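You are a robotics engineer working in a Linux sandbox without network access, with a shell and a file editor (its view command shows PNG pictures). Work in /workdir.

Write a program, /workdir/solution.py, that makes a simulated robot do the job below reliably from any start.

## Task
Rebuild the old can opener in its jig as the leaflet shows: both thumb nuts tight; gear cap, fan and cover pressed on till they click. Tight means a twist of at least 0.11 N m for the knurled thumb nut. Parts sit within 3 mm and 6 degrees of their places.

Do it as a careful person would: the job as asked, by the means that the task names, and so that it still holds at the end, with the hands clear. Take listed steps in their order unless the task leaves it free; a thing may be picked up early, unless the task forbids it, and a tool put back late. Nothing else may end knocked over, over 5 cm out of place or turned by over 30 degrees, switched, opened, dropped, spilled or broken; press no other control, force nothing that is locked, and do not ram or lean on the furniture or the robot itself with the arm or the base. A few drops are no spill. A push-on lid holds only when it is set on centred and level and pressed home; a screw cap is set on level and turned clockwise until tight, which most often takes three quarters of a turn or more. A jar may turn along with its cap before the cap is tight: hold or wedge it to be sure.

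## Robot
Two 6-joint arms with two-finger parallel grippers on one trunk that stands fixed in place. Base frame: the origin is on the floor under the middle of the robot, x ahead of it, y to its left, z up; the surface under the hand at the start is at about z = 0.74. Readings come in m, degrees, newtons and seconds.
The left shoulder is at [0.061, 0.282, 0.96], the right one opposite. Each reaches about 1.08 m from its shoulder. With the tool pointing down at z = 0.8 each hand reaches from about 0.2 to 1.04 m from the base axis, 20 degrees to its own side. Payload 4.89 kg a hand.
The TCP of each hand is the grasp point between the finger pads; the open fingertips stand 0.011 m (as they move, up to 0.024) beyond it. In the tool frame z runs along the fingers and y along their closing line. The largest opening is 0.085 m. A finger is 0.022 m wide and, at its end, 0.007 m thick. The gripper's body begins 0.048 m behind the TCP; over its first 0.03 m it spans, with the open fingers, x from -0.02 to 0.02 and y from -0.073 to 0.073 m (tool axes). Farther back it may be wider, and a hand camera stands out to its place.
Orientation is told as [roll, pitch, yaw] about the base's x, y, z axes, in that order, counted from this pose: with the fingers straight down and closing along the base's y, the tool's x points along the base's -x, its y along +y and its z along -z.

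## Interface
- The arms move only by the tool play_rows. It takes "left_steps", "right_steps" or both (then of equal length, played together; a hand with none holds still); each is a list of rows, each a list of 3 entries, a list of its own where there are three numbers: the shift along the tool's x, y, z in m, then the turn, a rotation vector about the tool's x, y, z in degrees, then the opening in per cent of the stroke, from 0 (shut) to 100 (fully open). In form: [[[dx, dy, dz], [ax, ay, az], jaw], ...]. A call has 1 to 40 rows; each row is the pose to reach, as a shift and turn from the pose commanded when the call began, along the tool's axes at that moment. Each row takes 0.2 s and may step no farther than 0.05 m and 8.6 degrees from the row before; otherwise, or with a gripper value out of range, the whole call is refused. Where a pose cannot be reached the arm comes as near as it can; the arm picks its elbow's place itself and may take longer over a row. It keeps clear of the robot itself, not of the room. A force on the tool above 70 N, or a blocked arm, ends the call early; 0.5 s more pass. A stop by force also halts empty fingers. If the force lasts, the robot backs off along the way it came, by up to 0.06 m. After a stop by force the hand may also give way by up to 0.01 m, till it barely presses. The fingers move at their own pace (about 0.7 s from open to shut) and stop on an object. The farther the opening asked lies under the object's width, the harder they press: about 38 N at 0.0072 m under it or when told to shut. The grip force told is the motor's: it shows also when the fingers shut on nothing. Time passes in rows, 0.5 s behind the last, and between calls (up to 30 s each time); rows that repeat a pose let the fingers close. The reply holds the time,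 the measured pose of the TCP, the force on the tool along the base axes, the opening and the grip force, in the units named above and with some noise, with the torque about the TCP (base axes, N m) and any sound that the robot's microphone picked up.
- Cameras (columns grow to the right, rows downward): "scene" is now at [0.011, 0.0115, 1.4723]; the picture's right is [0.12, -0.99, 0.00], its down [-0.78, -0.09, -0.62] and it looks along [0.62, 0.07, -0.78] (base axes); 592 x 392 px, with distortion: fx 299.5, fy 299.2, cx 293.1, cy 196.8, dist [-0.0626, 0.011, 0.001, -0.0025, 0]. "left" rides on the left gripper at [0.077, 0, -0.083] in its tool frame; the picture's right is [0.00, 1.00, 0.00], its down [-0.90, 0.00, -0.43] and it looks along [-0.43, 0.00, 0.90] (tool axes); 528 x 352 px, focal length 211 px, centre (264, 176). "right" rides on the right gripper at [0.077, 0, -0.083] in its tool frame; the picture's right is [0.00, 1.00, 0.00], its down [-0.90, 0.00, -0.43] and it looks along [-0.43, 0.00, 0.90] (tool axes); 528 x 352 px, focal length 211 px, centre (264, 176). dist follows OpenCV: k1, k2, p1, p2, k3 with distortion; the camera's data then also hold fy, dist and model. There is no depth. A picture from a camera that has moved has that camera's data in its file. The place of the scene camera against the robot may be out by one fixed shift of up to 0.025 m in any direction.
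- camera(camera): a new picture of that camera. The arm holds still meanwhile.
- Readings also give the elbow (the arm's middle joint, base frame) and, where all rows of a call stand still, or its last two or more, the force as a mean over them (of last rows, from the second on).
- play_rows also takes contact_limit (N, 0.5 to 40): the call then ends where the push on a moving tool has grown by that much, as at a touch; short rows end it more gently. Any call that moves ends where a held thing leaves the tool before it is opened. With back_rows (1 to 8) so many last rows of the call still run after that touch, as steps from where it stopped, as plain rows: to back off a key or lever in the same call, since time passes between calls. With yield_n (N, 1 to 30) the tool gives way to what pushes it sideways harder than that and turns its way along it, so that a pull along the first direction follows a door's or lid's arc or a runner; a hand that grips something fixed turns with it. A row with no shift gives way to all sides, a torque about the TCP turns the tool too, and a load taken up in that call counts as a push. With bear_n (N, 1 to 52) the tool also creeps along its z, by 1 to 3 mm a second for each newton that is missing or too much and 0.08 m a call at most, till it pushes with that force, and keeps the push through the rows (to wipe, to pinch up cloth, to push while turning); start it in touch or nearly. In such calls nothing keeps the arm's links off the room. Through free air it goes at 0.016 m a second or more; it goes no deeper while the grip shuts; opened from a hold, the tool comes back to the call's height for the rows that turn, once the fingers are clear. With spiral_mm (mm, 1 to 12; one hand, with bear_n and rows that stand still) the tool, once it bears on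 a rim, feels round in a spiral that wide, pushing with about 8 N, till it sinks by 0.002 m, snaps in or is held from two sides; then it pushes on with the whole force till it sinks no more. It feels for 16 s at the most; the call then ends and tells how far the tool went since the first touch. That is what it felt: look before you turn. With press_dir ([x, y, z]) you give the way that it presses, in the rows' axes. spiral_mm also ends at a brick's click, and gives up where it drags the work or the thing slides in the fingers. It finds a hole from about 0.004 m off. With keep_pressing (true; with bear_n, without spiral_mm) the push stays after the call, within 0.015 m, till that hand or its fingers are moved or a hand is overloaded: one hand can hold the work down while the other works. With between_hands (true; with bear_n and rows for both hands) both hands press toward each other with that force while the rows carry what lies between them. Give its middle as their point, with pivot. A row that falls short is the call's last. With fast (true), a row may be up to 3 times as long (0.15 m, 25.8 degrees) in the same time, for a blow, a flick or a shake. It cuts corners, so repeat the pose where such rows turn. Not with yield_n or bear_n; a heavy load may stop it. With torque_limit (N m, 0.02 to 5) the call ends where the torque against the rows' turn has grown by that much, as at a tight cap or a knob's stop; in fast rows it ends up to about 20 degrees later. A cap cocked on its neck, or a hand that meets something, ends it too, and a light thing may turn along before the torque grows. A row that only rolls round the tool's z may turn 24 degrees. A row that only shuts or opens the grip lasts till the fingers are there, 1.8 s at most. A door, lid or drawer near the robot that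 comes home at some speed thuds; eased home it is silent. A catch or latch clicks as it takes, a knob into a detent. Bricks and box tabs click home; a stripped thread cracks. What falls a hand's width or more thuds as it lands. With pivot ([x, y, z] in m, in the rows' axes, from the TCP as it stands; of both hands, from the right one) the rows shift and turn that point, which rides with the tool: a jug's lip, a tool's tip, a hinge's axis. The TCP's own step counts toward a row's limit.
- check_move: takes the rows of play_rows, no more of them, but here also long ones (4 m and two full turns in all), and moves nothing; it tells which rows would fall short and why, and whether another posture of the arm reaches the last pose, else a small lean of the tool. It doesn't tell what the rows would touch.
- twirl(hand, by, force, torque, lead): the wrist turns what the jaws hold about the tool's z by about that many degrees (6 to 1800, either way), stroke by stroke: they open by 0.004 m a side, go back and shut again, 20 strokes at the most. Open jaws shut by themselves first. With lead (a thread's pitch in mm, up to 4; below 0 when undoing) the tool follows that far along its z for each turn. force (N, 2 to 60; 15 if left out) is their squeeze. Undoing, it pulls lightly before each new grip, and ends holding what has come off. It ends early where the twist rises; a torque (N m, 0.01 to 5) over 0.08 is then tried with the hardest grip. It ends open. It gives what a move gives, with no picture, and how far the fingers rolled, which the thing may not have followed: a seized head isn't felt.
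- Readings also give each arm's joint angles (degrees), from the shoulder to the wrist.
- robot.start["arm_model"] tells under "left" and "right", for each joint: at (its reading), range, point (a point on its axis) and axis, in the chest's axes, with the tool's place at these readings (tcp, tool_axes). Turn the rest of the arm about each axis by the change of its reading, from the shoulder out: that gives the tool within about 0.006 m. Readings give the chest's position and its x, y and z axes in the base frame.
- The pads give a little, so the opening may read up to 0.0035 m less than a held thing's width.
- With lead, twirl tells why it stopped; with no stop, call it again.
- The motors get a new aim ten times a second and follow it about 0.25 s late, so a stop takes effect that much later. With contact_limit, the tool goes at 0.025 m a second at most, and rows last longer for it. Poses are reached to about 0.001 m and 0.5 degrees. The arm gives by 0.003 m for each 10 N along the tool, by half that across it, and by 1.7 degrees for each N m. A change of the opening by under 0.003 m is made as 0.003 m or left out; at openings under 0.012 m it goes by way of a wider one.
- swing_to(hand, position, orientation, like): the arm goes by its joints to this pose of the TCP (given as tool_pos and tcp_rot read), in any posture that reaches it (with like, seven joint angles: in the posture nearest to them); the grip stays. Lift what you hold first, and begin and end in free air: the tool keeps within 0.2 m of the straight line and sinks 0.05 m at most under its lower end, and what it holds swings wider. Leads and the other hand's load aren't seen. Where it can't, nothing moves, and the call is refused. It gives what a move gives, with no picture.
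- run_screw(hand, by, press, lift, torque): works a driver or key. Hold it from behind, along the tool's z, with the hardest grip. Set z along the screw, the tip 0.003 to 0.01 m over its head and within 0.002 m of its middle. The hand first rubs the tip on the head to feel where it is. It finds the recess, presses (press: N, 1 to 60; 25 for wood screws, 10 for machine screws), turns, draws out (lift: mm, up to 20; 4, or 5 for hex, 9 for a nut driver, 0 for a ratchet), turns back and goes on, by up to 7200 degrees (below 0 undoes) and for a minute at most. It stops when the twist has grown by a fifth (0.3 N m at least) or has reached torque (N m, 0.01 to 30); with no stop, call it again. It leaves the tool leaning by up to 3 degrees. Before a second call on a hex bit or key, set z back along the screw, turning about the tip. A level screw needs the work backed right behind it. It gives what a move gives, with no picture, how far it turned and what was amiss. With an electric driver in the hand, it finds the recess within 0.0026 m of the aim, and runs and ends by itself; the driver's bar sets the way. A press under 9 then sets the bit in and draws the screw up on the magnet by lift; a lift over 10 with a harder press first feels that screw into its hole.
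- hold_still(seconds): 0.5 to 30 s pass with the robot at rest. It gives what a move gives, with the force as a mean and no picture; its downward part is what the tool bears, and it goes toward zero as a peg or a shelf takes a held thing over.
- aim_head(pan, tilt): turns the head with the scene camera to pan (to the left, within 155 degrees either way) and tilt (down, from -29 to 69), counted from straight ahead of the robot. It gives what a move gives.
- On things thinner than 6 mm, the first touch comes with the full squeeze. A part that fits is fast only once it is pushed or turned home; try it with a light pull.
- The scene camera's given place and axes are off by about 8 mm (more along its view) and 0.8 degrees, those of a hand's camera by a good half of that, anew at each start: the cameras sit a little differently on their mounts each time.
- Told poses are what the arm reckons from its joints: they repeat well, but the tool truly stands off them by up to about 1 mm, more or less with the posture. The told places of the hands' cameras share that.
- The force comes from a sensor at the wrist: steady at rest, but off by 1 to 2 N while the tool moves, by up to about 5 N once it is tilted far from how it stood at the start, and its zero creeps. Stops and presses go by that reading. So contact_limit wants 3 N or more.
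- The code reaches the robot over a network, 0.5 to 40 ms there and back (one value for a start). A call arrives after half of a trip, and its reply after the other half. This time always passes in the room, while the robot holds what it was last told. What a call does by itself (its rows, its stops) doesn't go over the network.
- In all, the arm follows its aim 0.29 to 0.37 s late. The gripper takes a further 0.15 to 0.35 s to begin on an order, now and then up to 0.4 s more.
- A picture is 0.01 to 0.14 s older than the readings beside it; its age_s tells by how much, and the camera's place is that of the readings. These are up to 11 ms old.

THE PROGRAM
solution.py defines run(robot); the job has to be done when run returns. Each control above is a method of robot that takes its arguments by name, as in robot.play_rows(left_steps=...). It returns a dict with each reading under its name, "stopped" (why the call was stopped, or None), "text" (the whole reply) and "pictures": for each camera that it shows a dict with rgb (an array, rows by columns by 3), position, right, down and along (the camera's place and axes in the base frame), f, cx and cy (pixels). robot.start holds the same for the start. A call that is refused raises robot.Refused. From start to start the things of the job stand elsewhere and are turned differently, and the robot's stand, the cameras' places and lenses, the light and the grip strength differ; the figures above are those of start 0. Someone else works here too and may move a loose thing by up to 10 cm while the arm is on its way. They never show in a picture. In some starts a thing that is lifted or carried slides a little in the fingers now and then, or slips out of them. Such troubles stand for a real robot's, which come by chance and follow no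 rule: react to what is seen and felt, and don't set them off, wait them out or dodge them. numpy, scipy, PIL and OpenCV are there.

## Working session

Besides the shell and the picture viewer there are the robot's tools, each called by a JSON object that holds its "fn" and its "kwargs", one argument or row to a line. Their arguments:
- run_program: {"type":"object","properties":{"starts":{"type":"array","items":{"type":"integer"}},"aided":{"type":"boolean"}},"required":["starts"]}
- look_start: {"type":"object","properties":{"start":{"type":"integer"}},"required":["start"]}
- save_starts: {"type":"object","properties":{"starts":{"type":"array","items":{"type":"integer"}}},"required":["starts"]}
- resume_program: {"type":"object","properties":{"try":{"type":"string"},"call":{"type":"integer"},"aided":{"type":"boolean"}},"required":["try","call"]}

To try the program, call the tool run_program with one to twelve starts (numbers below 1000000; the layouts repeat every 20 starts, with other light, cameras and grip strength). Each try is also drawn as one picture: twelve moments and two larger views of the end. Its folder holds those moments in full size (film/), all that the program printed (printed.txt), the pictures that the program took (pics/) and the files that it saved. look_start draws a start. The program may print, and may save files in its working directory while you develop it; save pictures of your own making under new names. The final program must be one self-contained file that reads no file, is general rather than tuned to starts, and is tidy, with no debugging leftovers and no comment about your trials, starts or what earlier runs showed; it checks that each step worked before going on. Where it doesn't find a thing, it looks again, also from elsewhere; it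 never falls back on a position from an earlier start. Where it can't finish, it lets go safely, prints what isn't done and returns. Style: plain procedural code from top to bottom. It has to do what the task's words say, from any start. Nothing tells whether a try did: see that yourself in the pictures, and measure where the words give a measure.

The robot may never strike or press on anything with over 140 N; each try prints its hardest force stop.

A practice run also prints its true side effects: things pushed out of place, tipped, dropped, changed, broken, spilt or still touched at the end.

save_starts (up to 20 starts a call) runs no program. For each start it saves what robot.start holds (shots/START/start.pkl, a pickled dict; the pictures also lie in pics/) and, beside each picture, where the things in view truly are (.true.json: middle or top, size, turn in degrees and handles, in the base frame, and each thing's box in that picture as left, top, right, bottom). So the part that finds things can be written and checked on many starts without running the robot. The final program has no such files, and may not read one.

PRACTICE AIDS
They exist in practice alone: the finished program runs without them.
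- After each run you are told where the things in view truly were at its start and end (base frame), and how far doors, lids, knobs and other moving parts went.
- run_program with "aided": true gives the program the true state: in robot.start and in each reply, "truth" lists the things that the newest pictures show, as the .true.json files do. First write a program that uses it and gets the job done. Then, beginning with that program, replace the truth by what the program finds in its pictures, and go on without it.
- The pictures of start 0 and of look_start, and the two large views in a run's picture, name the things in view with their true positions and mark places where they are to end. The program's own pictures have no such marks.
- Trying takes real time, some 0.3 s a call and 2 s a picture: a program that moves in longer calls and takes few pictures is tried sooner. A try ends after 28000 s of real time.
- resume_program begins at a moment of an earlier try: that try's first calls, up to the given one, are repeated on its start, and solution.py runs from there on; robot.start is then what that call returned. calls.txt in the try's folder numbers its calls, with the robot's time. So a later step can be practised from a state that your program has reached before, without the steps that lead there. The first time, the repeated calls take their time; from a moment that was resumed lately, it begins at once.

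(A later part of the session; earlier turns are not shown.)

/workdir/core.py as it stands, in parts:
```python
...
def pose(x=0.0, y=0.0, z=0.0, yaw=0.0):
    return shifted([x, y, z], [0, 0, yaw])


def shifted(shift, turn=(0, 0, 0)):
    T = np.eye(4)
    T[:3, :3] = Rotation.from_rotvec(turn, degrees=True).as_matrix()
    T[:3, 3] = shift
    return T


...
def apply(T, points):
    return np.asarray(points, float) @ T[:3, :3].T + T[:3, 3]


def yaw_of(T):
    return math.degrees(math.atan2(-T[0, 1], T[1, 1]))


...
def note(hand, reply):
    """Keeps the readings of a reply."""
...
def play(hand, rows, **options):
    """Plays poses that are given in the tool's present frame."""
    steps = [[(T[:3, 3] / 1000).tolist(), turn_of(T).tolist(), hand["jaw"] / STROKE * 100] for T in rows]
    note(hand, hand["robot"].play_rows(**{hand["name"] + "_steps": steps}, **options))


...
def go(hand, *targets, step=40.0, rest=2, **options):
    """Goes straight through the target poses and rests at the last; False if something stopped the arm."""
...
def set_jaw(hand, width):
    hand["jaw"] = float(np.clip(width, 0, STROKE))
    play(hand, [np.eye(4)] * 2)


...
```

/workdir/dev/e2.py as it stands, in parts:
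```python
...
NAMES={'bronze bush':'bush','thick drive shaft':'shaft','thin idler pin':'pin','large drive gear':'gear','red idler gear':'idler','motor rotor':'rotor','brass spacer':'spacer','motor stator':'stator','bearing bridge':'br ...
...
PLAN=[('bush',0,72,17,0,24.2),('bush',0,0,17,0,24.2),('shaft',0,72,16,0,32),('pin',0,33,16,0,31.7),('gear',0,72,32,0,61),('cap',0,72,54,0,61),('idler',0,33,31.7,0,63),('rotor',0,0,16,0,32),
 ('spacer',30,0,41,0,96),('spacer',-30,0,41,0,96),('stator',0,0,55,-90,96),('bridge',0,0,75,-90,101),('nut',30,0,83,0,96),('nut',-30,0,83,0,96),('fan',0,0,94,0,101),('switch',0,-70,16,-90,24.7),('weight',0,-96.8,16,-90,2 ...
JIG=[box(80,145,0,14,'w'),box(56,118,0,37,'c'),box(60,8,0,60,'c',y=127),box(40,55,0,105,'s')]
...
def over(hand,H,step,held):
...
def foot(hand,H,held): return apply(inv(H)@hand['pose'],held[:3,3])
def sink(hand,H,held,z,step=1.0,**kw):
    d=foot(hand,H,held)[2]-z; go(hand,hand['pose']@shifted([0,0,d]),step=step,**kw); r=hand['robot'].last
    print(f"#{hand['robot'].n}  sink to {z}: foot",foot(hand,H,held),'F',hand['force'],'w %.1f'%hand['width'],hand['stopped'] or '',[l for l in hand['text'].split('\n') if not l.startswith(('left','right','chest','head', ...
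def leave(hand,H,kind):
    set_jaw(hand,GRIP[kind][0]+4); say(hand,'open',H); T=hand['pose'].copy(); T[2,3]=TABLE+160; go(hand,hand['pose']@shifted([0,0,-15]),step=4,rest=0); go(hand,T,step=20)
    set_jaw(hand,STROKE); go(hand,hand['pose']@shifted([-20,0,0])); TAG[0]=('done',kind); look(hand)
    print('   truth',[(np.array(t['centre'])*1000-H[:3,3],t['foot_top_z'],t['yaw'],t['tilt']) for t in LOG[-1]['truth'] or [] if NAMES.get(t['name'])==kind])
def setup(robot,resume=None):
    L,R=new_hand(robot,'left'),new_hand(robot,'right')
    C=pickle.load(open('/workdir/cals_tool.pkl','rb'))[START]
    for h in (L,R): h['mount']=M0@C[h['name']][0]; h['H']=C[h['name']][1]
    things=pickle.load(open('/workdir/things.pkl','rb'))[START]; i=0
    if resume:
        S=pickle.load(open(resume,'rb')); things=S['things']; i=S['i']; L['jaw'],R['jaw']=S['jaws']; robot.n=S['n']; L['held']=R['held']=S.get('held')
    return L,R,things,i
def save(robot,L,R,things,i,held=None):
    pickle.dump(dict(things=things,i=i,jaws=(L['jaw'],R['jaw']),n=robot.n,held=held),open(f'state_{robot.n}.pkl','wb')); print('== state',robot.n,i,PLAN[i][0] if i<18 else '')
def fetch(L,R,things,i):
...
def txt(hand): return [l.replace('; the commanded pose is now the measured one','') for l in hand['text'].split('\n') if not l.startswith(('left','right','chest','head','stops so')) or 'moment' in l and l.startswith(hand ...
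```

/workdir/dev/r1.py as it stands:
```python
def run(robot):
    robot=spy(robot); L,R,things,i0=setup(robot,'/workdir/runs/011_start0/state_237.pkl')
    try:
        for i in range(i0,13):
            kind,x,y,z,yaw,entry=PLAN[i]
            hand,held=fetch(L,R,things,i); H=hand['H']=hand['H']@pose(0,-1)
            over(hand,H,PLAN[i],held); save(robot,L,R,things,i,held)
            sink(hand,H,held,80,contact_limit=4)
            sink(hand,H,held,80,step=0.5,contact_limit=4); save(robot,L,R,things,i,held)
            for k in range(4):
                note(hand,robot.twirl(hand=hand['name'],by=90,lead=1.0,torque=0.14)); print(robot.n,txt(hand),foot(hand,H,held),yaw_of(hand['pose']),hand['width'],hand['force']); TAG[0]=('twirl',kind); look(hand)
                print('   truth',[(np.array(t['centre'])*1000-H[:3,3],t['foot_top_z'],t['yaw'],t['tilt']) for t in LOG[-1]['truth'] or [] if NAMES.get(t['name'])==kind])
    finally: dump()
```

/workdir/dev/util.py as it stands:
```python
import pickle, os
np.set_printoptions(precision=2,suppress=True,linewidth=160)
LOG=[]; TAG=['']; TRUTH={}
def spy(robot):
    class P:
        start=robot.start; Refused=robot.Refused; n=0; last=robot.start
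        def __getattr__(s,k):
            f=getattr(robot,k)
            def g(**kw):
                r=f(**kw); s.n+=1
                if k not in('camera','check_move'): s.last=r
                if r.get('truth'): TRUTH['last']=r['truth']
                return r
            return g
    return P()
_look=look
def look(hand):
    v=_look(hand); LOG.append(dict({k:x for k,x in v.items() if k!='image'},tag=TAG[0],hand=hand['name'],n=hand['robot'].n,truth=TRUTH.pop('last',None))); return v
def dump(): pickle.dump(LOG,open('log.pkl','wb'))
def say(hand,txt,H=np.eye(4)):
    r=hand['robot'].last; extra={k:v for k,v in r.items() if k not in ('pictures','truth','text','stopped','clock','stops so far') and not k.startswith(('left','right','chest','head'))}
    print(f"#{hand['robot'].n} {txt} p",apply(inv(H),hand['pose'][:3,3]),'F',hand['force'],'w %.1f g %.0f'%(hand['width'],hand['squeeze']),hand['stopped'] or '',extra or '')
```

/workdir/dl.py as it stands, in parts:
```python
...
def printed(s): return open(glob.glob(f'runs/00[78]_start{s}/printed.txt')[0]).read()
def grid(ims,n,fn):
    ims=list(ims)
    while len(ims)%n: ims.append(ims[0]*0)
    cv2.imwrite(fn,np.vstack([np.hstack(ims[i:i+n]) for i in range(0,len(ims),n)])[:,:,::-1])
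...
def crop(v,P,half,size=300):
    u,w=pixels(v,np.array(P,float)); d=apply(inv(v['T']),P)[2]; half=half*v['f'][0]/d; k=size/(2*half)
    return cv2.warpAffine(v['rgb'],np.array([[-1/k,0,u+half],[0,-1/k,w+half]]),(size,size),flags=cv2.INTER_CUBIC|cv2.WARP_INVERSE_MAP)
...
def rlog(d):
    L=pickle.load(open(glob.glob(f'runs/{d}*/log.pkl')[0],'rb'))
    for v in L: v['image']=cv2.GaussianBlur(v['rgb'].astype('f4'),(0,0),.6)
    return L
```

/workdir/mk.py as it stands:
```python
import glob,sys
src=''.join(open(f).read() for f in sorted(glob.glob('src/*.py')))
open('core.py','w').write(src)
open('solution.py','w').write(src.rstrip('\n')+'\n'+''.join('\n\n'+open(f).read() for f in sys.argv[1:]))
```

{"fn": "resume_program", "kwargs": {
  "try": "011_start0",
  "call": 237,
  "aided": true
}}

```text
start 0: the program crashed; ended at 413 s after 0 calls; force stops 0; side effects: none; picture: runs/012_start0/film.png
truly, at the start (base frame, m): bronze bush middle [0.531, 0.192, 0.747], turned -29.0 degrees; bronze bush middle [0.734, 0.186, 0.747], turned -144.0 degrees; thick drive shaft middle [0.629, 0.287, 0.766], turned -89.0 degrees; thin idler pin middle [0.63, 0.239, 0.767], turned -89.0 degrees; large drive gear middle [0.51, 0.435, 0.749], turned -142.0 degrees; red idler gear middle [0.764, 0.02, 0.753], turned -6.0 degrees; motor rotor middle [0.501, -0.059, 0.782], turned -151.0 degrees; brass spacer middle [0.355, -0.057, 0.75], turned -99.0 degrees; brass spacer middle [0.723, -0.199, 0.75], turned 170.0 degrees; motor stator middle [0.759, -0.102, 0.755], turned -165.0 degrees; bearing bridge middle [0.683, -0.386, 0.744], turned 166.0 degrees; micro switch block middle [0.534, -0.196, 0.751], turned 165.0 degrees; iron foot weight middle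 [0.767, 0.091, 0.756], turned -115.0 degrees; gear retaining cap middle [0.489, 0.036, 0.745], turned 119.0 degrees; knurled thumb nut middle [0.768, -0.182, 0.745], turned 112.0 degrees; knurled thumb nut middle [0.585, -0.221, 0.745], turned -119.0 degrees
truly, at the end (base frame, m): bronze bush middle [0.61, 0.071, 0.764], turned -18.0 degrees; bronze bush middle [0.61, -0.001, 0.764], turned 156.0 degrees; thick drive shaft middle [0.61, 0.072, 0.778], turned -48.0 degrees; thin idler pin middle [0.611, 0.033, 0.779], turned -88.0 degrees; large drive gear middle [0.61, 0.072, 0.781], turned -141.0 degrees; red idler gear middle [0.611, 0.033, 0.784], turned 34.0 degrees; motor rotor middle [0.61, -0.001, 0.798], turned -151.0 degrees; brass spacer middle [0.58, -0.001, 0.784], turned 170.0 degrees; motor stator middle [0.611, -0.018, 0.809], turned -89.0 degrees; bearing bridge middle [0.61, 0.0, 0.818], turned -90.0 degrees; micro switch block middle [0.534, -0.196, 0.751], turned 165.0 degrees; iron foot weight middle [0.767, 0.091, 0.756], turned -115.0 degrees; gear retaining cap middle [0.61, 0.071, 0.8], turned 119.0 degrees; knurled thumb nut middle [0.768, -0.182, 0.745], turned 112.0 degrees; knurled thumb nut middle [0.585, -0.221, 0.745], turned -119.0 degrees; blue cooling fan middle [0.513, -0.266, 0.746], turned -81.0 degrees
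Traceback (most recent call last):
  File "solution.py", line 546, in run
    robot=spy(robot); L,R,things,i0=setup(robot,'/workdir/runs/011_start0/state_237.pkl')
                                    ~~~~~^^^^^^^^^^^^^^^^^^^^^^^^^^^^^^^^^^^^^^^^^^^^^^^^
  File "solution.py", line 523, in setup
    L,R=new_hand(robot,'left'),new_hand(robot,'right')
        ~~~~~~~~^^^^^^^^^^^^^^
  File "solution.py", line 210, in new_hand
    hand["mount"] = inv(hand["pose"]) @ camera_pose(robot.start["pictures"][name])
                                                    ~~~~~~~~~~~~~~~~~~~~~~~^^^^^^
KeyError: 'left'
```

```bash
cd /workdir && python3 - <<'EOF'
s=open('dev/util.py').read()
s=s.replace("def spy(robot):\n","""def spy(robot):
    for k in ('left','right'): robot.start['pictures'].setdefault(k,dict(right=[1,0,0],down=[0,1,0],along=[0,0,1],position=[0,0,0]))
""")
open('dev/util.py','w').write(s)
EOF
python3 mk.py dev/util.py dev/e2.py dev/r1.py
```

```text
(no output)
```

{"fn": "resume_program", "kwargs": {
  "try": "011_start0",
  "call": 237,
  "aided": true
}}

```text
start 0: the program ran to its end; ended at 495 s after 22 calls; force stops 0; side effects: none; picture: runs/013_start0/film.png
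truly, at the start (base frame, m): bronze bush middle [0.531, 0.192, 0.747], turned -29.0 degrees; bronze bush middle [0.734, 0.186, 0.747], turned -144.0 degrees; thick drive shaft middle [0.629, 0.287, 0.766], turned -89.0 degrees; thin idler pin middle [0.63, 0.239, 0.767], turned -89.0 degrees; large drive gear middle [0.51, 0.435, 0.749], turned -142.0 degrees; red idler gear middle [0.764, 0.02, 0.753], turned -6.0 degrees; motor rotor middle [0.501, -0.059, 0.782], turned -151.0 degrees; brass spacer middle [0.355, -0.057, 0.75], turned -99.0 degrees; brass spacer middle [0.723, -0.199, 0.75], turned 170.0 degrees; motor stator middle [0.759, -0.102, 0.755], turned -165.0 degrees; bearing bridge middle [0.683, -0.386, 0.744], turned 166.0 degrees; micro switch block middle [0.534, -0.196, 0.751], turned 165.0 degrees; iron foot weight middle [0.767, 0.091, 0.756], turned -115.0 degrees; gear retaining cap middle [0.489, 0.036, 0.745], turned 119.0 degrees; knurled thumb nut middle [0.768, -0.182, 0.745], turned 112.0 degrees; knurled thumb nut middle [0.585, -0.221, 0.745], turned -119.0 degrees
truly, at the end (base frame, m): thin idler pin middle [0.61, 0.032, 0.779], turned -88.0 degrees; large drive gear middle [0.61, 0.072, 0.781], turned -141.0 degrees; red idler gear middle [0.61, 0.033, 0.784], turned 33.0 degrees; motor rotor middle [0.61, -0.001, 0.798], turned -150.0 degrees; brass spacer middle [0.579, -0.001, 0.784], turned 170.0 degrees; motor stator middle [0.61, -0.018, 0.809], turned -89.0 degrees; bearing bridge middle [0.61, -0.001, 0.818], turned -90.0 degrees; micro switch block middle [0.534, -0.196, 0.751], turned 165.0 degrees; iron foot weight middle [0.767, 0.091, 0.756], turned -115.0 degrees; gear retaining cap middle [0.609, 0.071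, 0.8], turned 119.0 degrees; knurled thumb nut middle [0.64, -0.001, 0.831], turned 111.0 degrees; knurled thumb nut middle [0.585, -0.221, 0.745], turned -119.0 degrees; blue cooling fan middle [0.513, -0.266, 0.746], turned -81.0 degrees; can opener cover middle [0.766, 0.351, 0.787], turned -75.0 degrees; can opener shell middle [0.61, 0.007, 0.794], turned -90.0 degrees; shaft holder middle [0.63, 0.235, 0.75], turned -89.0 degrees
nut score 0.87 vs truth [ 0.49 -0.38  0.  ] [ 0.61 -0.22  0.05] 0.0
#242 down p [-0.03  0.13 27.85] F [-0.1  0.2 -0.3] w 29.6 g 0  
#243 shut p [-0.03  0.13 27.95] F [-0.2  0.4  0.1] w 17.6 g 35  
#245 lifted p [-0.21  0.21 52.65] F [-0.1  1.  -0.9] w 17.6 g 35  
   held [-0.16  0.08 27.95] [-0.63  0.08 27.95] [-0.67 -0.15 27.95]
   housing [-0.03  0.33  0.  ] held [-0.74  0.04 27.95]
   miss [ 0.05 -0.53 -0.55] [ 0.   -0.1  -0.26]
== state 249 12 nut
#250  sink to 80: foot [30.2   0.53 86.75] F [0.6 1.1 0.4] w 17.6 stopped in row 14 (right hand): the force on the tool changed by as much as was asked; the commanded pose now lies on the row's line, as far along as the tool got []
#251  sink to 80: foot [30.2   0.53 86.75] F [0.3 0.6 0.3] w 17.6 stopped in row 7 (right hand): the force on the tool changed by as much as was asked; the commanded pose now lies on the row's line, as far along as the tool got []
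== state 251 12 nut
252 ['clock: 444.5', 'right_moment: [0.01, 0.02, -0.01]', 'fingers rolled: 90.0', 'strokes: 2'] [30.34  0.52 86.65] -90.40017453301382 27.5 [ 0.1  0.  -0.4]
   truth [(array([29.79,  0.  , 91.  ]), [0.826, 0.836], 21.0, 0), (array([ -25.21, -220.  ,    5.  ]), [0.74, 0.75], -119.0, 0)]
254 ['clock: 458.7', 'right_moment: [-0.05, -0.08, -0.02]', 'fingers rolled: 90.0', 'strokes: 2'] [29.39 -0.36 86.75] -119.89999999999999 26.5 [-0.6  0.4 -0.7]
   truth [(array([29.79,  0.  , 91.  ]), [0.826, 0.836], -69.0, 0), (array([ -25.21, -220.  ,    5.  ]), [0.74, 0.75], -119.0, 0)]
256 ['clock: 480.6', 'right_moment: [0.0, -0.02, -0.02]', 'fingers rolled: 90.0', 'strokes: 2'] [29.89  0.17 86.55] -90.0 27.5 [-0.1  0.1 -0.8]
   truth [(array([29.79,  0.  , 91.  ]), [0.826, 0.836], -159.0, 0), (array([ -25.21, -220.  ,    5.  ]), [0.74, 0.75], -119.0, 0)]
258 ['clock: 495.0', 'right_moment: [-0.07, 0.0, -0.02]', 'fingers rolled: 90.0', 'strokes: 2'] [29.52 -0.17 86.65] -119.80034906549595 26.5 [-0.1  0.4 -0.7]
   truth [(array([29.79,  0.  , 91.  ]), [0.826, 0.836], 111.0, 0), (array([ -25.21, -220.  ,    5.  ]), [0.74, 0.75], -119.0, 0)]
```

```bash
cd /workdir && head -3 runs/013_start0/calls.txt; tail -11 runs/013_start0/calls.txt; cat > t1.py <<'EOF'
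from dl import *
L=rlog('013'); ims=[]
for v in L[4:]:
    ims.append(crop(v,apply(v['tool'],[0,0,25]),45,330))
grid(ims,5,'v/c.png')
EOF
python3 t1.py
```

```text
1 3.1 s play_rows
2 7.3 s play_rows
3 7.3 s camera
249 431.2 s play_rows
250 434.7 s play_rows
251 436.6 s play_rows
252 444.5 s twirl
253 444.5 s camera
254 458.7 s twirl
255 458.7 s camera
256 480.6 s twirl
257 480.6 s camera
258 495.0 s twirl
259 495.0 s camera
```

View /workdir/v/c.png

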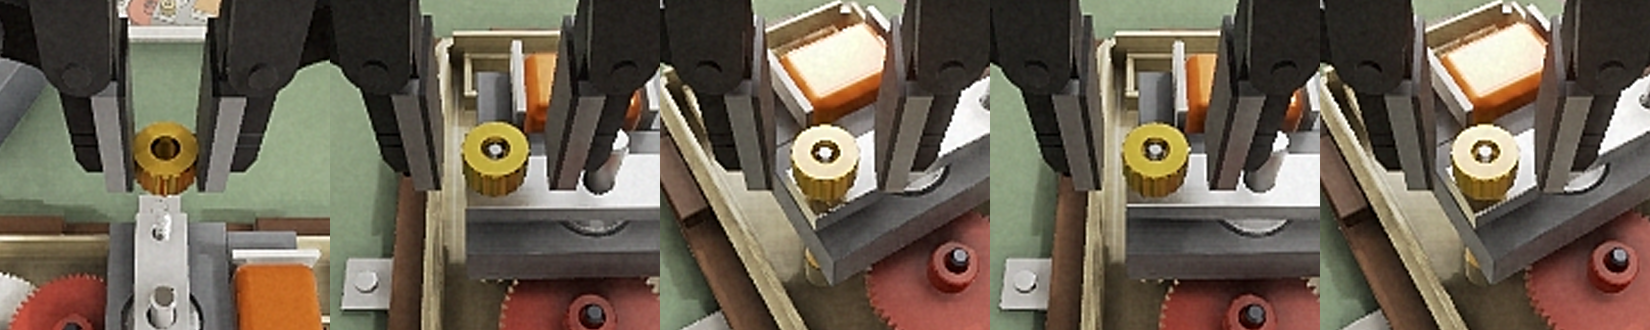

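```bash
cd /workdir && cat > dev/r1.py <<'EOF'
def run(robot):
    robot=spy(robot); L,R,things,i=setup(robot,'/workdir/runs/013_start0/state_251.pkl'); hand=R; H=hand['H']=hand['H']@pose(0,-1); held=hand['held']; kind='nut'
    try:
        for k in range(4):
            note(hand,robot.twirl(hand=hand['name'],by=900,lead=0.8,torque=0.15)); print(robot.n,txt(hand),foot(hand,H,held),yaw_of(hand['pose']),hand['width'],hand['force'],hand['stopped']); TAG[0]=('twirl',kind); look(hand)
            print('   truth',[(np.array(t['centre'])*1000-H[:3,3],t['foot_top_z'],t['yaw'],t['tilt']) for t in LOG[-1]['truth'] or [] if NAMES.get(t['name'])==kind][:1])
            if hand['stopped']: break
        save(robot,L,R,things,i,held)
    finally: dump()
EOF
python3 mk.py dev/util.py dev/e2.py dev/r1.py
```

```text
(no output)
```

{"fn": "resume_program", "kwargs": {
  "try": "013_start0",
  "call": 251,
  "aided": true
}}

```text
start 0: the program ran to its end; ended at 601 s after 6 calls; force stops 0; side effects: none; picture: runs/014_start0/film.png
truly, at the start (base frame, m): bronze bush middle [0.531, 0.192, 0.747], turned -29.0 degrees; bronze bush middle [0.734, 0.186, 0.747], turned -144.0 degrees; thick drive shaft middle [0.629, 0.287, 0.766], turned -89.0 degrees; thin idler pin middle [0.63, 0.239, 0.767], turned -89.0 degrees; large drive gear middle [0.51, 0.435, 0.749], turned -142.0 degrees; red idler gear middle [0.764, 0.02, 0.753], turned -6.0 degrees; motor rotor middle [0.501, -0.059, 0.782], turned -151.0 degrees; brass spacer middle [0.355, -0.057, 0.75], turned -99.0 degrees; brass spacer middle [0.723, -0.199, 0.75], turned 170.0 degrees; motor stator middle [0.759, -0.102, 0.755], turned -165.0 degrees; bearing bridge middle [0.683,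 -0.386, 0.744], turned 166.0 degrees; micro switch block middle [0.534, -0.196, 0.751], turned 165.0 degrees; iron foot weight middle [0.767, 0.091, 0.756], turned -115.0 degrees; gear retaining cap middle [0.489, 0.036, 0.745], turned 119.0 degrees; knurled thumb nut middle [0.768, -0.182, 0.745], turned 112.0 degrees; knurled thumb nut middle [0.585, -0.221, 0.745], turned -119.0 degrees
truly, at the end (base frame, m): thin idler pin middle [0.611, 0.032, 0.779], turned -88.0 degrees; large drive gear middle [0.611, 0.071, 0.781], turned -141.0 degrees; red idler gear middle [0.611, 0.032, 0.784], turned 34.0 degrees; motor rotor middle [0.611, -0.001, 0.798], turned -150.0 degrees; brass spacer middle [0.581, -0.001, 0.784], turned 170.0 degrees; motor stator middle [0.611, -0.019, 0.809], turned -89.0 degrees; bearing bridge middle [0.61, -0.002, 0.818], turned -90.0 degrees; micro switch block middle [0.534, -0.196, 0.751], turned 165.0 degrees; iron foot weight middle [0.767, 0.091, 0.756], turned -115.0 degrees; gear retaining cap middle [0.611, 0.071, 0.8], turned 119.0 degrees; knurled thumb nut middle [0.641, -0.001, 0.827], turned 93.0 degrees; knurled thumb nut middle [0.585, -0.221, 0.745], turned -119.0 degrees; blue cooling fan middle [0.513, -0.266, 0.746], turned -81.0 degrees; can opener cover middle [0.766, 0.351, 0.787], turned -75.0 degrees; can opener shell middle [0.611, 0.006, 0.794], turned -90.0 degrees; shaft holder middle [0.63, 0.235, 0.75], turned -89.0 degrees
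252 ['clock: 499.6', 'right_moment: [-0.03, -0.03, 0.0]', 'fingers rolled: 900.0', 'strokes: 7'] [30.8  -0.47 85.15] 0.10314169313827772 27.5 [-0.2  0.3 -0.2] None
   truth [(array([30.79,  0.  , 90.  ]), [0.825, 0.835], -69.0, 0)]
254 ['clock: 563.7', 'right_moment: [-0.05, -0.05, -0.01]', 'fingers rolled: 900.0', 'strokes: 7'] [31.16 -0.27 83.75] 1.2041889092942017 26.5 [-0.4  0.4 -0.9] None
   truth [(array([30.79,  0.  , 88.  ]), [0.823, 0.833], 108.0, 0)]
256 ['clock: 601.0', 'right_moment: [0.05, 0.03, -0.01]', 'fingers rolled: 355.0', 'strokes: 5', 'stopped: the twist at the wrist rose to the torque asked for'] [31.29 -0.2  83.85] 48.30733046842171 27.5 [ 0.2 -0.3 -1.2] the twist at the wrist rose to the torque asked for
   truth [(array([30.79,  0.  , 87.  ]), [0.822, 0.832], 93.0, 0)]
== state 257 12 nut
```

```bash
cd /workdir && cat > dev/r1.py <<'EOF'
def run(robot):
    robot=spy(robot); L,R,things,i=setup(robot,'/workdir/runs/014_start0/state_257.pkl'); hand=R; H=hand['H']=hand['H']@pose(0,-1); held=hand['held']; kind='nut'
    def tr():
        look(hand); return [(t['foot_top_z'][0],t['yaw']) for t in LOG[-1]['truth'] or [] if NAMES.get(t['name'])==kind][:1]
    try:
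        set_jaw(hand,8); print(hand['force'],robot.last['right_moment'],tr())
        for a in [2]*4+[-2]*8+[3]*8+[6]*8:
            play(hand,[shifted([0,0,0],[0,0,a])]*3); print(a,round(yaw_of(hand['pose']),1),robot.last['right_moment'],hand['force'],tr(),txt(hand)[2:])
    finally: dump()
EOF
python3 mk.py dev/util.py dev/e2.py dev/r1.py
```

```text
(no output)
```

{"fn": "resume_program", "kwargs": {
  "try": "014_start0",
  "call": 257,
  "aided": true
}}

```text
start 0: the program ran to its end; ended at 640 s after 58 calls; force stops 0; side effects: canner nut a is still touched; picture: runs/015_start0/film.png
truly, at the start (base frame, m): bronze bush middle [0.531, 0.192, 0.747], turned -29.0 degrees; bronze bush middle [0.734, 0.186, 0.747], turned -144.0 degrees; thick drive shaft middle [0.629, 0.287, 0.766], turned -89.0 degrees; thin idler pin middle [0.63, 0.239, 0.767], turned -89.0 degrees; large drive gear middle [0.51, 0.435, 0.749], turned -142.0 degrees; red idler gear middle [0.764, 0.02, 0.753], turned -6.0 degrees; motor rotor middle [0.501, -0.059, 0.782], turned -151.0 degrees; brass spacer middle [0.355, -0.057, 0.75], turned -99.0 degrees; brass spacer middle [0.723, -0.199, 0.75], turned 170.0 degrees; motor stator middle [0.759, -0.102, 0.755], turned -165.0 degrees; bearing bridge middle [0.683, -0.386, 0.744], turned 166.0 degrees; micro switch block middle [0.534, -0.196, 0.751], turned 165.0 degrees; iron foot weight middle [0.767, 0.091, 0.756], turned -115.0 degrees; gear retaining cap middle [0.489, 0.036, 0.745], turned 119.0 degrees; knurled thumb nut middle [0.768, -0.182, 0.745], turned 112.0 degrees; knurled thumb nut middle [0.585, -0.221, 0.745], turned -119.0 degrees
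truly, at the end (base frame, m): thin idler pin middle [0.611, 0.032, 0.779], turned -88.0 degrees; large drive gear middle [0.611, 0.071, 0.781], turned -141.0 degrees; red idler gear middle [0.611, 0.032, 0.784], turned 33.0 degrees; motor rotor middle [0.611, -0.001, 0.798], turned -150.0 degrees; brass spacer middle [0.581, -0.001, 0.784], turned 169.0 degrees; motor stator middle [0.611, -0.019, 0.809], turned -89.0 degrees; bearing bridge middle [0.61, -0.002, 0.818], turned -90.0 degrees; micro switch block middle [0.534, -0.196, 0.751], turned 165.0 degrees; iron foot weight middle [0.767, 0.091, 0.756], turned -115.0 degrees; gear retaining cap middle [0.611, 0.071, 0.8], turned 119.0 degrees; knurled thumb nut middle [0.641, -0.001, 0.827], turned 74.0 degrees; knurled thumb nut middle [0.585, -0.221, 0.745], turned -119.0 degrees; blue cooling fan middle [0.513, -0.266, 0.746], turned -81.0 degrees; can opener cover middle [0.766, 0.351, 0.787], turned -75.0 degrees; can opener shell middle [0.611, 0.006, 0.794], turned -90.0 degrees; shaft holder middle [0.63, 0.235, 0.75], turned -89.0 degrees
[ 0.  -0.1 -1. ] [0.01, 0.0, -0.02] [(0.822, 93.0)]
2 46.5 [-0.08, 0.02, 0.11] [ 0.2  0.5 -0.8] [(0.822, 92.0)] []
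2 44.6 [-0.06, 0.06, 0.12] [ 0.5  0.4 -1. ] [(0.822, 90.0)] []
2 42.6 [-0.08, 0.02, 0.14] [ 0.1  0.4 -1.2] [(0.822, 88.0)] []
2 40.6 [-0.08, 0.01, 0.15] [ 0.2  0.4 -1.2] [(0.822, 87.0)] []
-2 41.9 [-0.04, -0.02, -0.13] [-0.2  0.3 -1. ] [(0.822, 87.0)] []
-2 43.9 [-0.09, 0.03, -0.18] [ 0.1  0.6 -1.2] [(0.822, 89.0)] []
-2 46.0 [-0.03, -0.03, -0.13] [-0.4  0.2 -1.1] [(0.822, 91.0)] []
-2 48.0 [-0.01, 0.02, -0.14] [ 0.   0.  -0.8] [(0.822, 93.0)] []
-2 49.9 [0.01, 0.0, -0.11] [-0.1  0.  -1.3] [(0.822, 95.0)] []
-2 52.0 [-0.04, -0.05, -0.1] [-0.6  0.3 -1.1] [(0.822, 97.0)] []
-2 53.9 [-0.1, -0.02, -0.09] [-0.3  0.6 -0.8] [(0.822, 99.0)] []
-2 56.1 [-0.06, 0.03, -0.08] [ 0.2  0.3 -1. ] [(0.822, 101.0)] []
3 53.3 [0.06, 0.01, 0.09] [ 0.1 -0.6 -0.8] [(0.822, 98.0)] []
3 50.3 [-0.01, 0.05, 0.1] [ 0.4  0.  -1. ] [(0.822, 95.0)] []
3 47.4 [-0.01, 0.04, 0.1] [ 0.4 -0.1 -0.8] [(0.822, 92.0)] []
3 44.6 [-0.04, 0.08, 0.11] [ 0.6  0.2 -1.1] [(0.822, 90.0)] []
3 41.7 [-0.03, -0.01, 0.14] [ 0.1  0.2 -0.7] [(0.822, 88.0)] []
3 38.6 [-0.05, 0.04, 0.16] [ 0.3  0.3 -1.2] [(0.822, 85.0)] []
3 35.8 [-0.07, 0.04, 0.15] [ 0.3  0.5 -1. ] [(0.822, 83.0)] []
3 32.6 [-0.04, -0.02, 0.19] [ 0.2  0.  -1.2] [(0.822, 81.0)] []
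6 26.7 [-0.01, 0.02, 0.2] [ 0.2  0.  -0.9] [(0.822, 77.0)] []
6 20.6 [-0.03, -0.03, 0.2] [-0.2  0.1 -0.5] [(0.822, 76.0)] []
6 14.4 [0.03, 0.04, 0.14] [ 0.3 -0.4 -0.7] [(0.822, 76.0)] []
6 8.7 [-0.04, 0.08, 0.07] [ 0.5  0.2 -0.8] [(0.822, 76.0)] []
6 2.4 [-0.05, 0.01, 0.13] [-0.4  0.1 -1.5] [(0.822, 76.0)] []
6 -3.5 [-0.05, -0.01, 0.19] [-0.1 -0.1 -0.7] [(0.822, 75.0)] []
6 -9.3 [-0.02, 0.04, 0.21] [ 0.4 -0.2 -1.1] [(0.822, 75.0)] []
6 -15.3 [-0.08, 0.04, 0.16] [ 0.3  0.2 -0.8] [(0.822, 74.0)] []
```

```bash
cd /workdir
cat > dev/r1.py <<'EOF'
def run(robot):
    robot=spy(robot); L,R,things,i=setup(robot,'/workdir/runs/014_start0/state_257.pkl'); hand=R; H=R['H']=R['H']@pose(0.7,-1.7); L['H']=L['H']@pose(0.7,-1.7)
    try:
        R['jaw']=27; go(R,shifted([0,0,50])@R['pose'],step=10)
        for i in range(13,18):
            save(robot,L,R,things,i); kind,x,y,z,yaw,entry=PLAN[i]
            hand,held=fetch(L,R,things,i); H=hand['H']
            over(hand,H,PLAN[i],held); save(robot,L,R,things,i,held)
            sink(hand,H,held,z-5,contact_limit=4); sink(hand,H,held,z-5,step=0.5,contact_limit=4)
            if kind=='nut':
                for k in range(3):
                    note(hand,robot.twirl(hand=hand['name'],by=1800,lead=1.0,torque=0.15)); print(robot.n,txt(hand),foot(hand,H,held),yaw_of(hand['pose']))
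                    if hand['stopped']: break
            elif kind in('fan','cover'):
                save(robot,L,R,things,i,held)
                for f in (10,20,30):
                    play(hand,[np.eye(4)]*8,bear_n=f); print(f,txt(hand),foot(hand,H,held),hand['force'])
            leave(hand,H,kind)
    finally: dump()
EOF
sed -i "s/('fan',0,0,94,0,101)/('fan',0,0,93,0,101)/" dev/e2.py; python3 mk.py dev/util.py dev/e2.py dev/r1.py
```

```text
(no output)
```

{"fn": "resume_program", "kwargs": {
  "try": "014_start0",
  "call": 257,
  "aided": true
}}

```text
start 0: the program ran to its end; ended at 957 s after 113 calls; force stops 0; side effects: none; picture: runs/016_start0/film.png
truly, at the start (base frame, m): bronze bush middle [0.531, 0.192, 0.747], turned -29.0 degrees; bronze bush middle [0.734, 0.186, 0.747], turned -144.0 degrees; thick drive shaft middle [0.629, 0.287, 0.766], turned -89.0 degrees; thin idler pin middle [0.63, 0.239, 0.767], turned -89.0 degrees; large drive gear middle [0.51, 0.435, 0.749], turned -142.0 degrees; red idler gear middle [0.764, 0.02, 0.753], turned -6.0 degrees; motor rotor middle [0.501, -0.059, 0.782], turned -151.0 degrees; brass spacer middle [0.355, -0.057, 0.75], turned -99.0 degrees; brass spacer middle [0.723, -0.199, 0.75], turned 170.0 degrees; motor stator middle [0.759, -0.102, 0.755], turned -165.0 degrees; bearing bridge middle [0.683, -0.386, 0.744], turned 166.0 degrees; micro switch block middle [0.534, -0.196, 0.751], turned 165.0 degrees; iron foot weight middle [0.767, 0.091, 0.756], turned -115.0 degrees; gear retaining cap middle [0.489, 0.036, 0.745], turned 119.0 degrees; knurled thumb nut middle [0.768, -0.182, 0.745], turned 112.0 degrees; knurled thumb nut middle [0.585, -0.221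, 0.745], turned -119.0 degrees
truly, at the end (base frame, m): can opener cover middle [0.612, 0.002, 0.822], turned 90.0 degrees; can opener shell middle [0.611, 0.008, 0.794], turned -90.0 degrees; shaft holder middle [0.63, 0.235, 0.75], turned -89.0 degrees; knurled bonnet nut middle [0.55, -0.495, 0.748], turned -90.0 degrees; knurled bonnet nut middle [0.62, -0.495, 0.748], turned -90.0 degrees; blue cartridge middle [0.55, -0.565, 0.774], turned -90.0 degrees; can opener leaflet middle [0.921, -0.171, 0.873], turned -89.0 degrees; domed spout nut middle [0.7, -0.46, 0.753], turned -90.0 degrees; red cartridge middle [0.55, -0.62, 0.774], turned -90.0 degrees; acrylic knob middle [0.695, -0.53, 0.756], turned -90.0 degrees; cartridge holder middle [0.55, -0.62, 0.746], turned -90.0 degrees; rubber valve seat middle [0.63, -0.615, 0.746], turned -90.0 degrees; spray diverter middle [0.55, -0.675, 0.761], turned -90.0 degrees; acrylic knob middle [0.777, -0.53, 0.756], turned -90.0 degrees
759, 0.778], 90.0, 63)]
== state 326 16 weight
weight score 0.73 vs truth [1.46 0.13 0.  ] [ 1.15  0.83 -1.54] -0.4
#332 down p [-0.18 -0.25 34.24] F [-0.9  0.3  0.8] w 85.3 g 0  
#333 shut p [-0.14 -0.34 34.34] F [-2.1  0.5  1.9] w 76.0 g 34  
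#335 lifted p [-0.26  0.15 59.44] F [-0.4  0.  -3.6] w 76.0 g 35  
   held [ 0.2  -0.34 34.34] [-0.18 -0.12 34.34] [-0.23 -0.14 34.34]
   housing [-0.12 -0.51  0.  ] held [-0.21 -0.05 34.34]
   miss [-0.21 -0.13 -0.36] [-0.    0.2  -0.08]
== state 339 16 weight
#340  sink to 11: foot [  0.57 -96.46  24.86] F [-0.9  0.5 -1.9] w 76.0 stopped in row 9 (left hand): the force on the tool changed by as much as was asked; the commanded pose now lies on the row's line, as far along as the tool got []
#341  sink to 11: foot [  0.57 -96.46  24.86] F [-0.7  0.5 -1.8] w 76.0 stopped in row 5 (left hand): the force on the tool changed by as much as was asked; the commanded pose now lies on the row's line, as far along as the tool got []
#342 open p [  0.36 -96.87  59.2 ] F [-0.6  0.6  0.2] w 80.4 g 0  
   truth [(array([  0.41, -89.37,  34.  ]), [0.756, 0.791], -90.0, 53)]
== state 347 17 cover
cover score 0.93 vs truth [1.23 0.19 0.  ] [1.26 0.27 0.18] 0.1
#352 down p [  0.28  -0.04 103.92] F [-0.9  0.2 -0.1] w 38.4 g 0  
#353 shut p [  0.25  -0.13 103.82] F [-0.5  0.5  0.6] w 25.6 g 34  
#355 lifted p [  0.29  -0.35 129.22] F [-1.1  0.9 -2.4] w 25.6 g 33  
   held [  0.79  -0.23 103.82] [  0.49  -0.12 103.82] [  0.48  -0.08 103.82]
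   housing [0. 0. 0.] held [  0.46  -0.06 103.82]
   miss [ 0.38 -0.09  0.02] [0.2  0.1  0.22]
== state 359 17 cover
#360  sink to 25: foot [-0.38  1.04 36.38] F [ 0.2  1.  -0.2] w 25.6 stopped in row 7 (left hand): the force on the tool changed by as much as was asked; the commanded pose now lies on the row's line, as far along as the tool got []
#361  sink to 25: foot [-0.48  1.14 35.98] F [ 0.   1.2 -1.2] w 25.6 stopped in row 7 (left hand): the force on the tool changed by as much as was asked; the commanded pose now lies on the row's line, as far along as the tool got []
== state 361 17 cover
10 ['clock: 943.5', 'left_moment: [0.21, 0.11, 0.06]'] [ 0.22  1.2  35.58] [-0.9  0.8  5.6]
20 ['clock: 945.8', 'left_moment: [0.26, 0.15, 0.11]'] [ 0.62  1.1  35.38] [-2.7  1.9 16.3]
30 ['clock: 948.1', 'left_moment: [0.12, 0.18, 0.09]'] [ 1.26  0.05 35.38] [-2.7  4.  28.4]
#365 open p [  0.91  -0.27 139.5 ] F [-0.3  0.3 -0.2] w 30.0 g 0  
   truth [(array([ 0.41,  3.63, 82.  ]), [0.77, 0.874], 90.0, 2)]
```

```bash
cd /workdir && cat > show.sh <<'EOF'
sed 's/the force on the tool changed by as much as was asked; the commanded pose now lies on the row.s line, as far along as the tool got/TOUCH/g; s/; the commanded pose is now the measured one//; s/array//g' runs/$1*/printed.txt | cut -c1-${2:-260}
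EOF
sh show.sh 016 | grep -v "^#.* \(down\|lifted\|open\) p" | head -42
```

```text
== state 258 13 nut
nut score 0.90 vs truth [-0.08  0.14  0.  ] [ 0.01  0.13 -0.07] 0.0
#264 shut p [ 0.62 -0.24 27.67] F [ 0.   0.2 -0.3] w 18.1 g 37  
   held [-0.51  0.43 27.67] [-0.92  0.21 27.67] [-0.88  0.41 27.67]
   housing [0.03 0.43 0.  ] held [-1.03 -0.09 27.67]
   miss [-0.2   0.52 -0.03] [-0.1  -0.2   0.14]
== state 270 13 nut
#271  sink to 78: foot [-30.2    0.54  86.73] F [ 0.7  0.3 -0.1] w 18.1 stopped in row 15 (right hand): TOUCH []
#272  sink to 78: foot [-30.2    0.54  86.73] F [0.9 0.3 0.1] w 18.1 stopped in row 6 (right hand): TOUCH []
273 ['clock: 696.4', 'right_moment: [-0.04, -0.01, -0.01]', 'fingers rolled: 840.0', 'strokes: 6'] [-30.38   2.39  85.23] -120.4006981426886
274 ['clock: 762.0', 'right_moment: [-0.06, 0.04, -0.04]', 'fingers rolled: 541.0', 'strokes: 4'] [-30.09   2.25  84.03] -121.00052359691479
275 ['clock: 798.8', 'right_moment: [0.08, 0.02, -0.01]', 'fingers rolled: 14.0', 'strokes: 3', 'stopped: the arm has no room for the strokes'] [-34.86  -5.54  86.14] -123.9
   truth [(([30.09,  2.7 , 87.  ]), [0.822, 0.832], 92.0, 0), (([-29.91,   2.7 ,  89.  ]), [0.824, 0.834], -76.0, 0)]
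== state 281 14 fan
fan score 0.86 vs truth [-0.29 -0.83  0.  ] [-0.28 -0.81  0.49] 0.0
#287 shut p [-0.48  0.26 25.01] F [ 0.   0.3 -1. ] w 36.7 g 38  
   held [ 0.27 -0.3  25.02] [ 0.2  -0.33 25.02] [ 0.15 -0.33 25.02]
   housing [ 0.32 -0.49  0.  ] held [ 0.26 -0.27 25.02]
   miss [-0.42  0.09 -0.28] [ 0.1   0.2  -0.26]
== state 293 14 fan
#294  sink to 88: foot [  0.91   0.15 100.68] F [-0.2  0.2 -0.3] w 36.7 stopped in row 8 (right hand): TOUCH []
#295  sink to 88: foot [  0.96   0.35 100.68] F [-0.3  0.2 -0.1] w 36.7 stopped in row 5 (right hand): TOUCH []
== state 295 14 fan
10 ['clock: 833.4', 'right_moment: [-0.02, 0.04, 0.0]'] [  1.4    1.04 100.68] [-0.4 -1.1 11.4]
20 ['clock: 835.7', 'right_moment: [0.0, 0.09, 0.0]'] [  1.84   1.18 100.38] [-1.9 -2.  19.4]
30 ['clock: 838.0', 'right_moment: [0.1, 0.07, 0.01]'] [ 2.33  1.37 99.88] [-1.8 -3.4 29.2]
   truth [(([  1.09, -14.3 ,  92.  ]), [0.809, 0.855], 179.0, 90)]
== state 304 15 switch
switch score 0.83 vs truth [0.52 0.46 0.  ] [0.5  0.52 0.67] -0.2
#310 shut p [ 7.43  0.12 36.13] F [-0.2  0.1 -1.1] w 27.9 g 32  
   held [ 7.37 -0.24 36.15] [ 7.42 -0.21 36.15] [ 7.4  -0.19 36.15]
   housing [0.54 0.35 0.  ] held [ 6.62 -0.15 36.15]
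   miss [-0.06  0.63 -0.27] [-0.1  0.3  0.1]
   miss [ 0.04 -1.07 -0.37] [-0.2 -0.2 -0.4]
   miss [ 0.04 -0.17 -0.17] [-0.1  0.3  0.1]
== state 318 15 switch
#319  sink to 11: foot [ -0.02 -69.92  24.73] F [-0.2  0.1 -1. ] w 27.9 stopped in row 7 (right hand): TOUCH []
#320  sink to 11: foot [ -0.62 -70.12  24.63] F [ 0.1 -0.1 -0.5] w 27.9 stopped in row 5 (right hand): TOUCH []
   truth [(([  0.09, -62.3 ,  28.  ]), [0.759, 0.778], 90.0, 63)]
== state 326 16 weight
weight score 0.73 vs truth [1.46 0.13 0.  ] [ 1.15  0.83 -1.54] -0.4
#333 shut p [-0.14 -0.34 34.34] F [-2.1  0.5  1.9] w 76.0 g 34  
```

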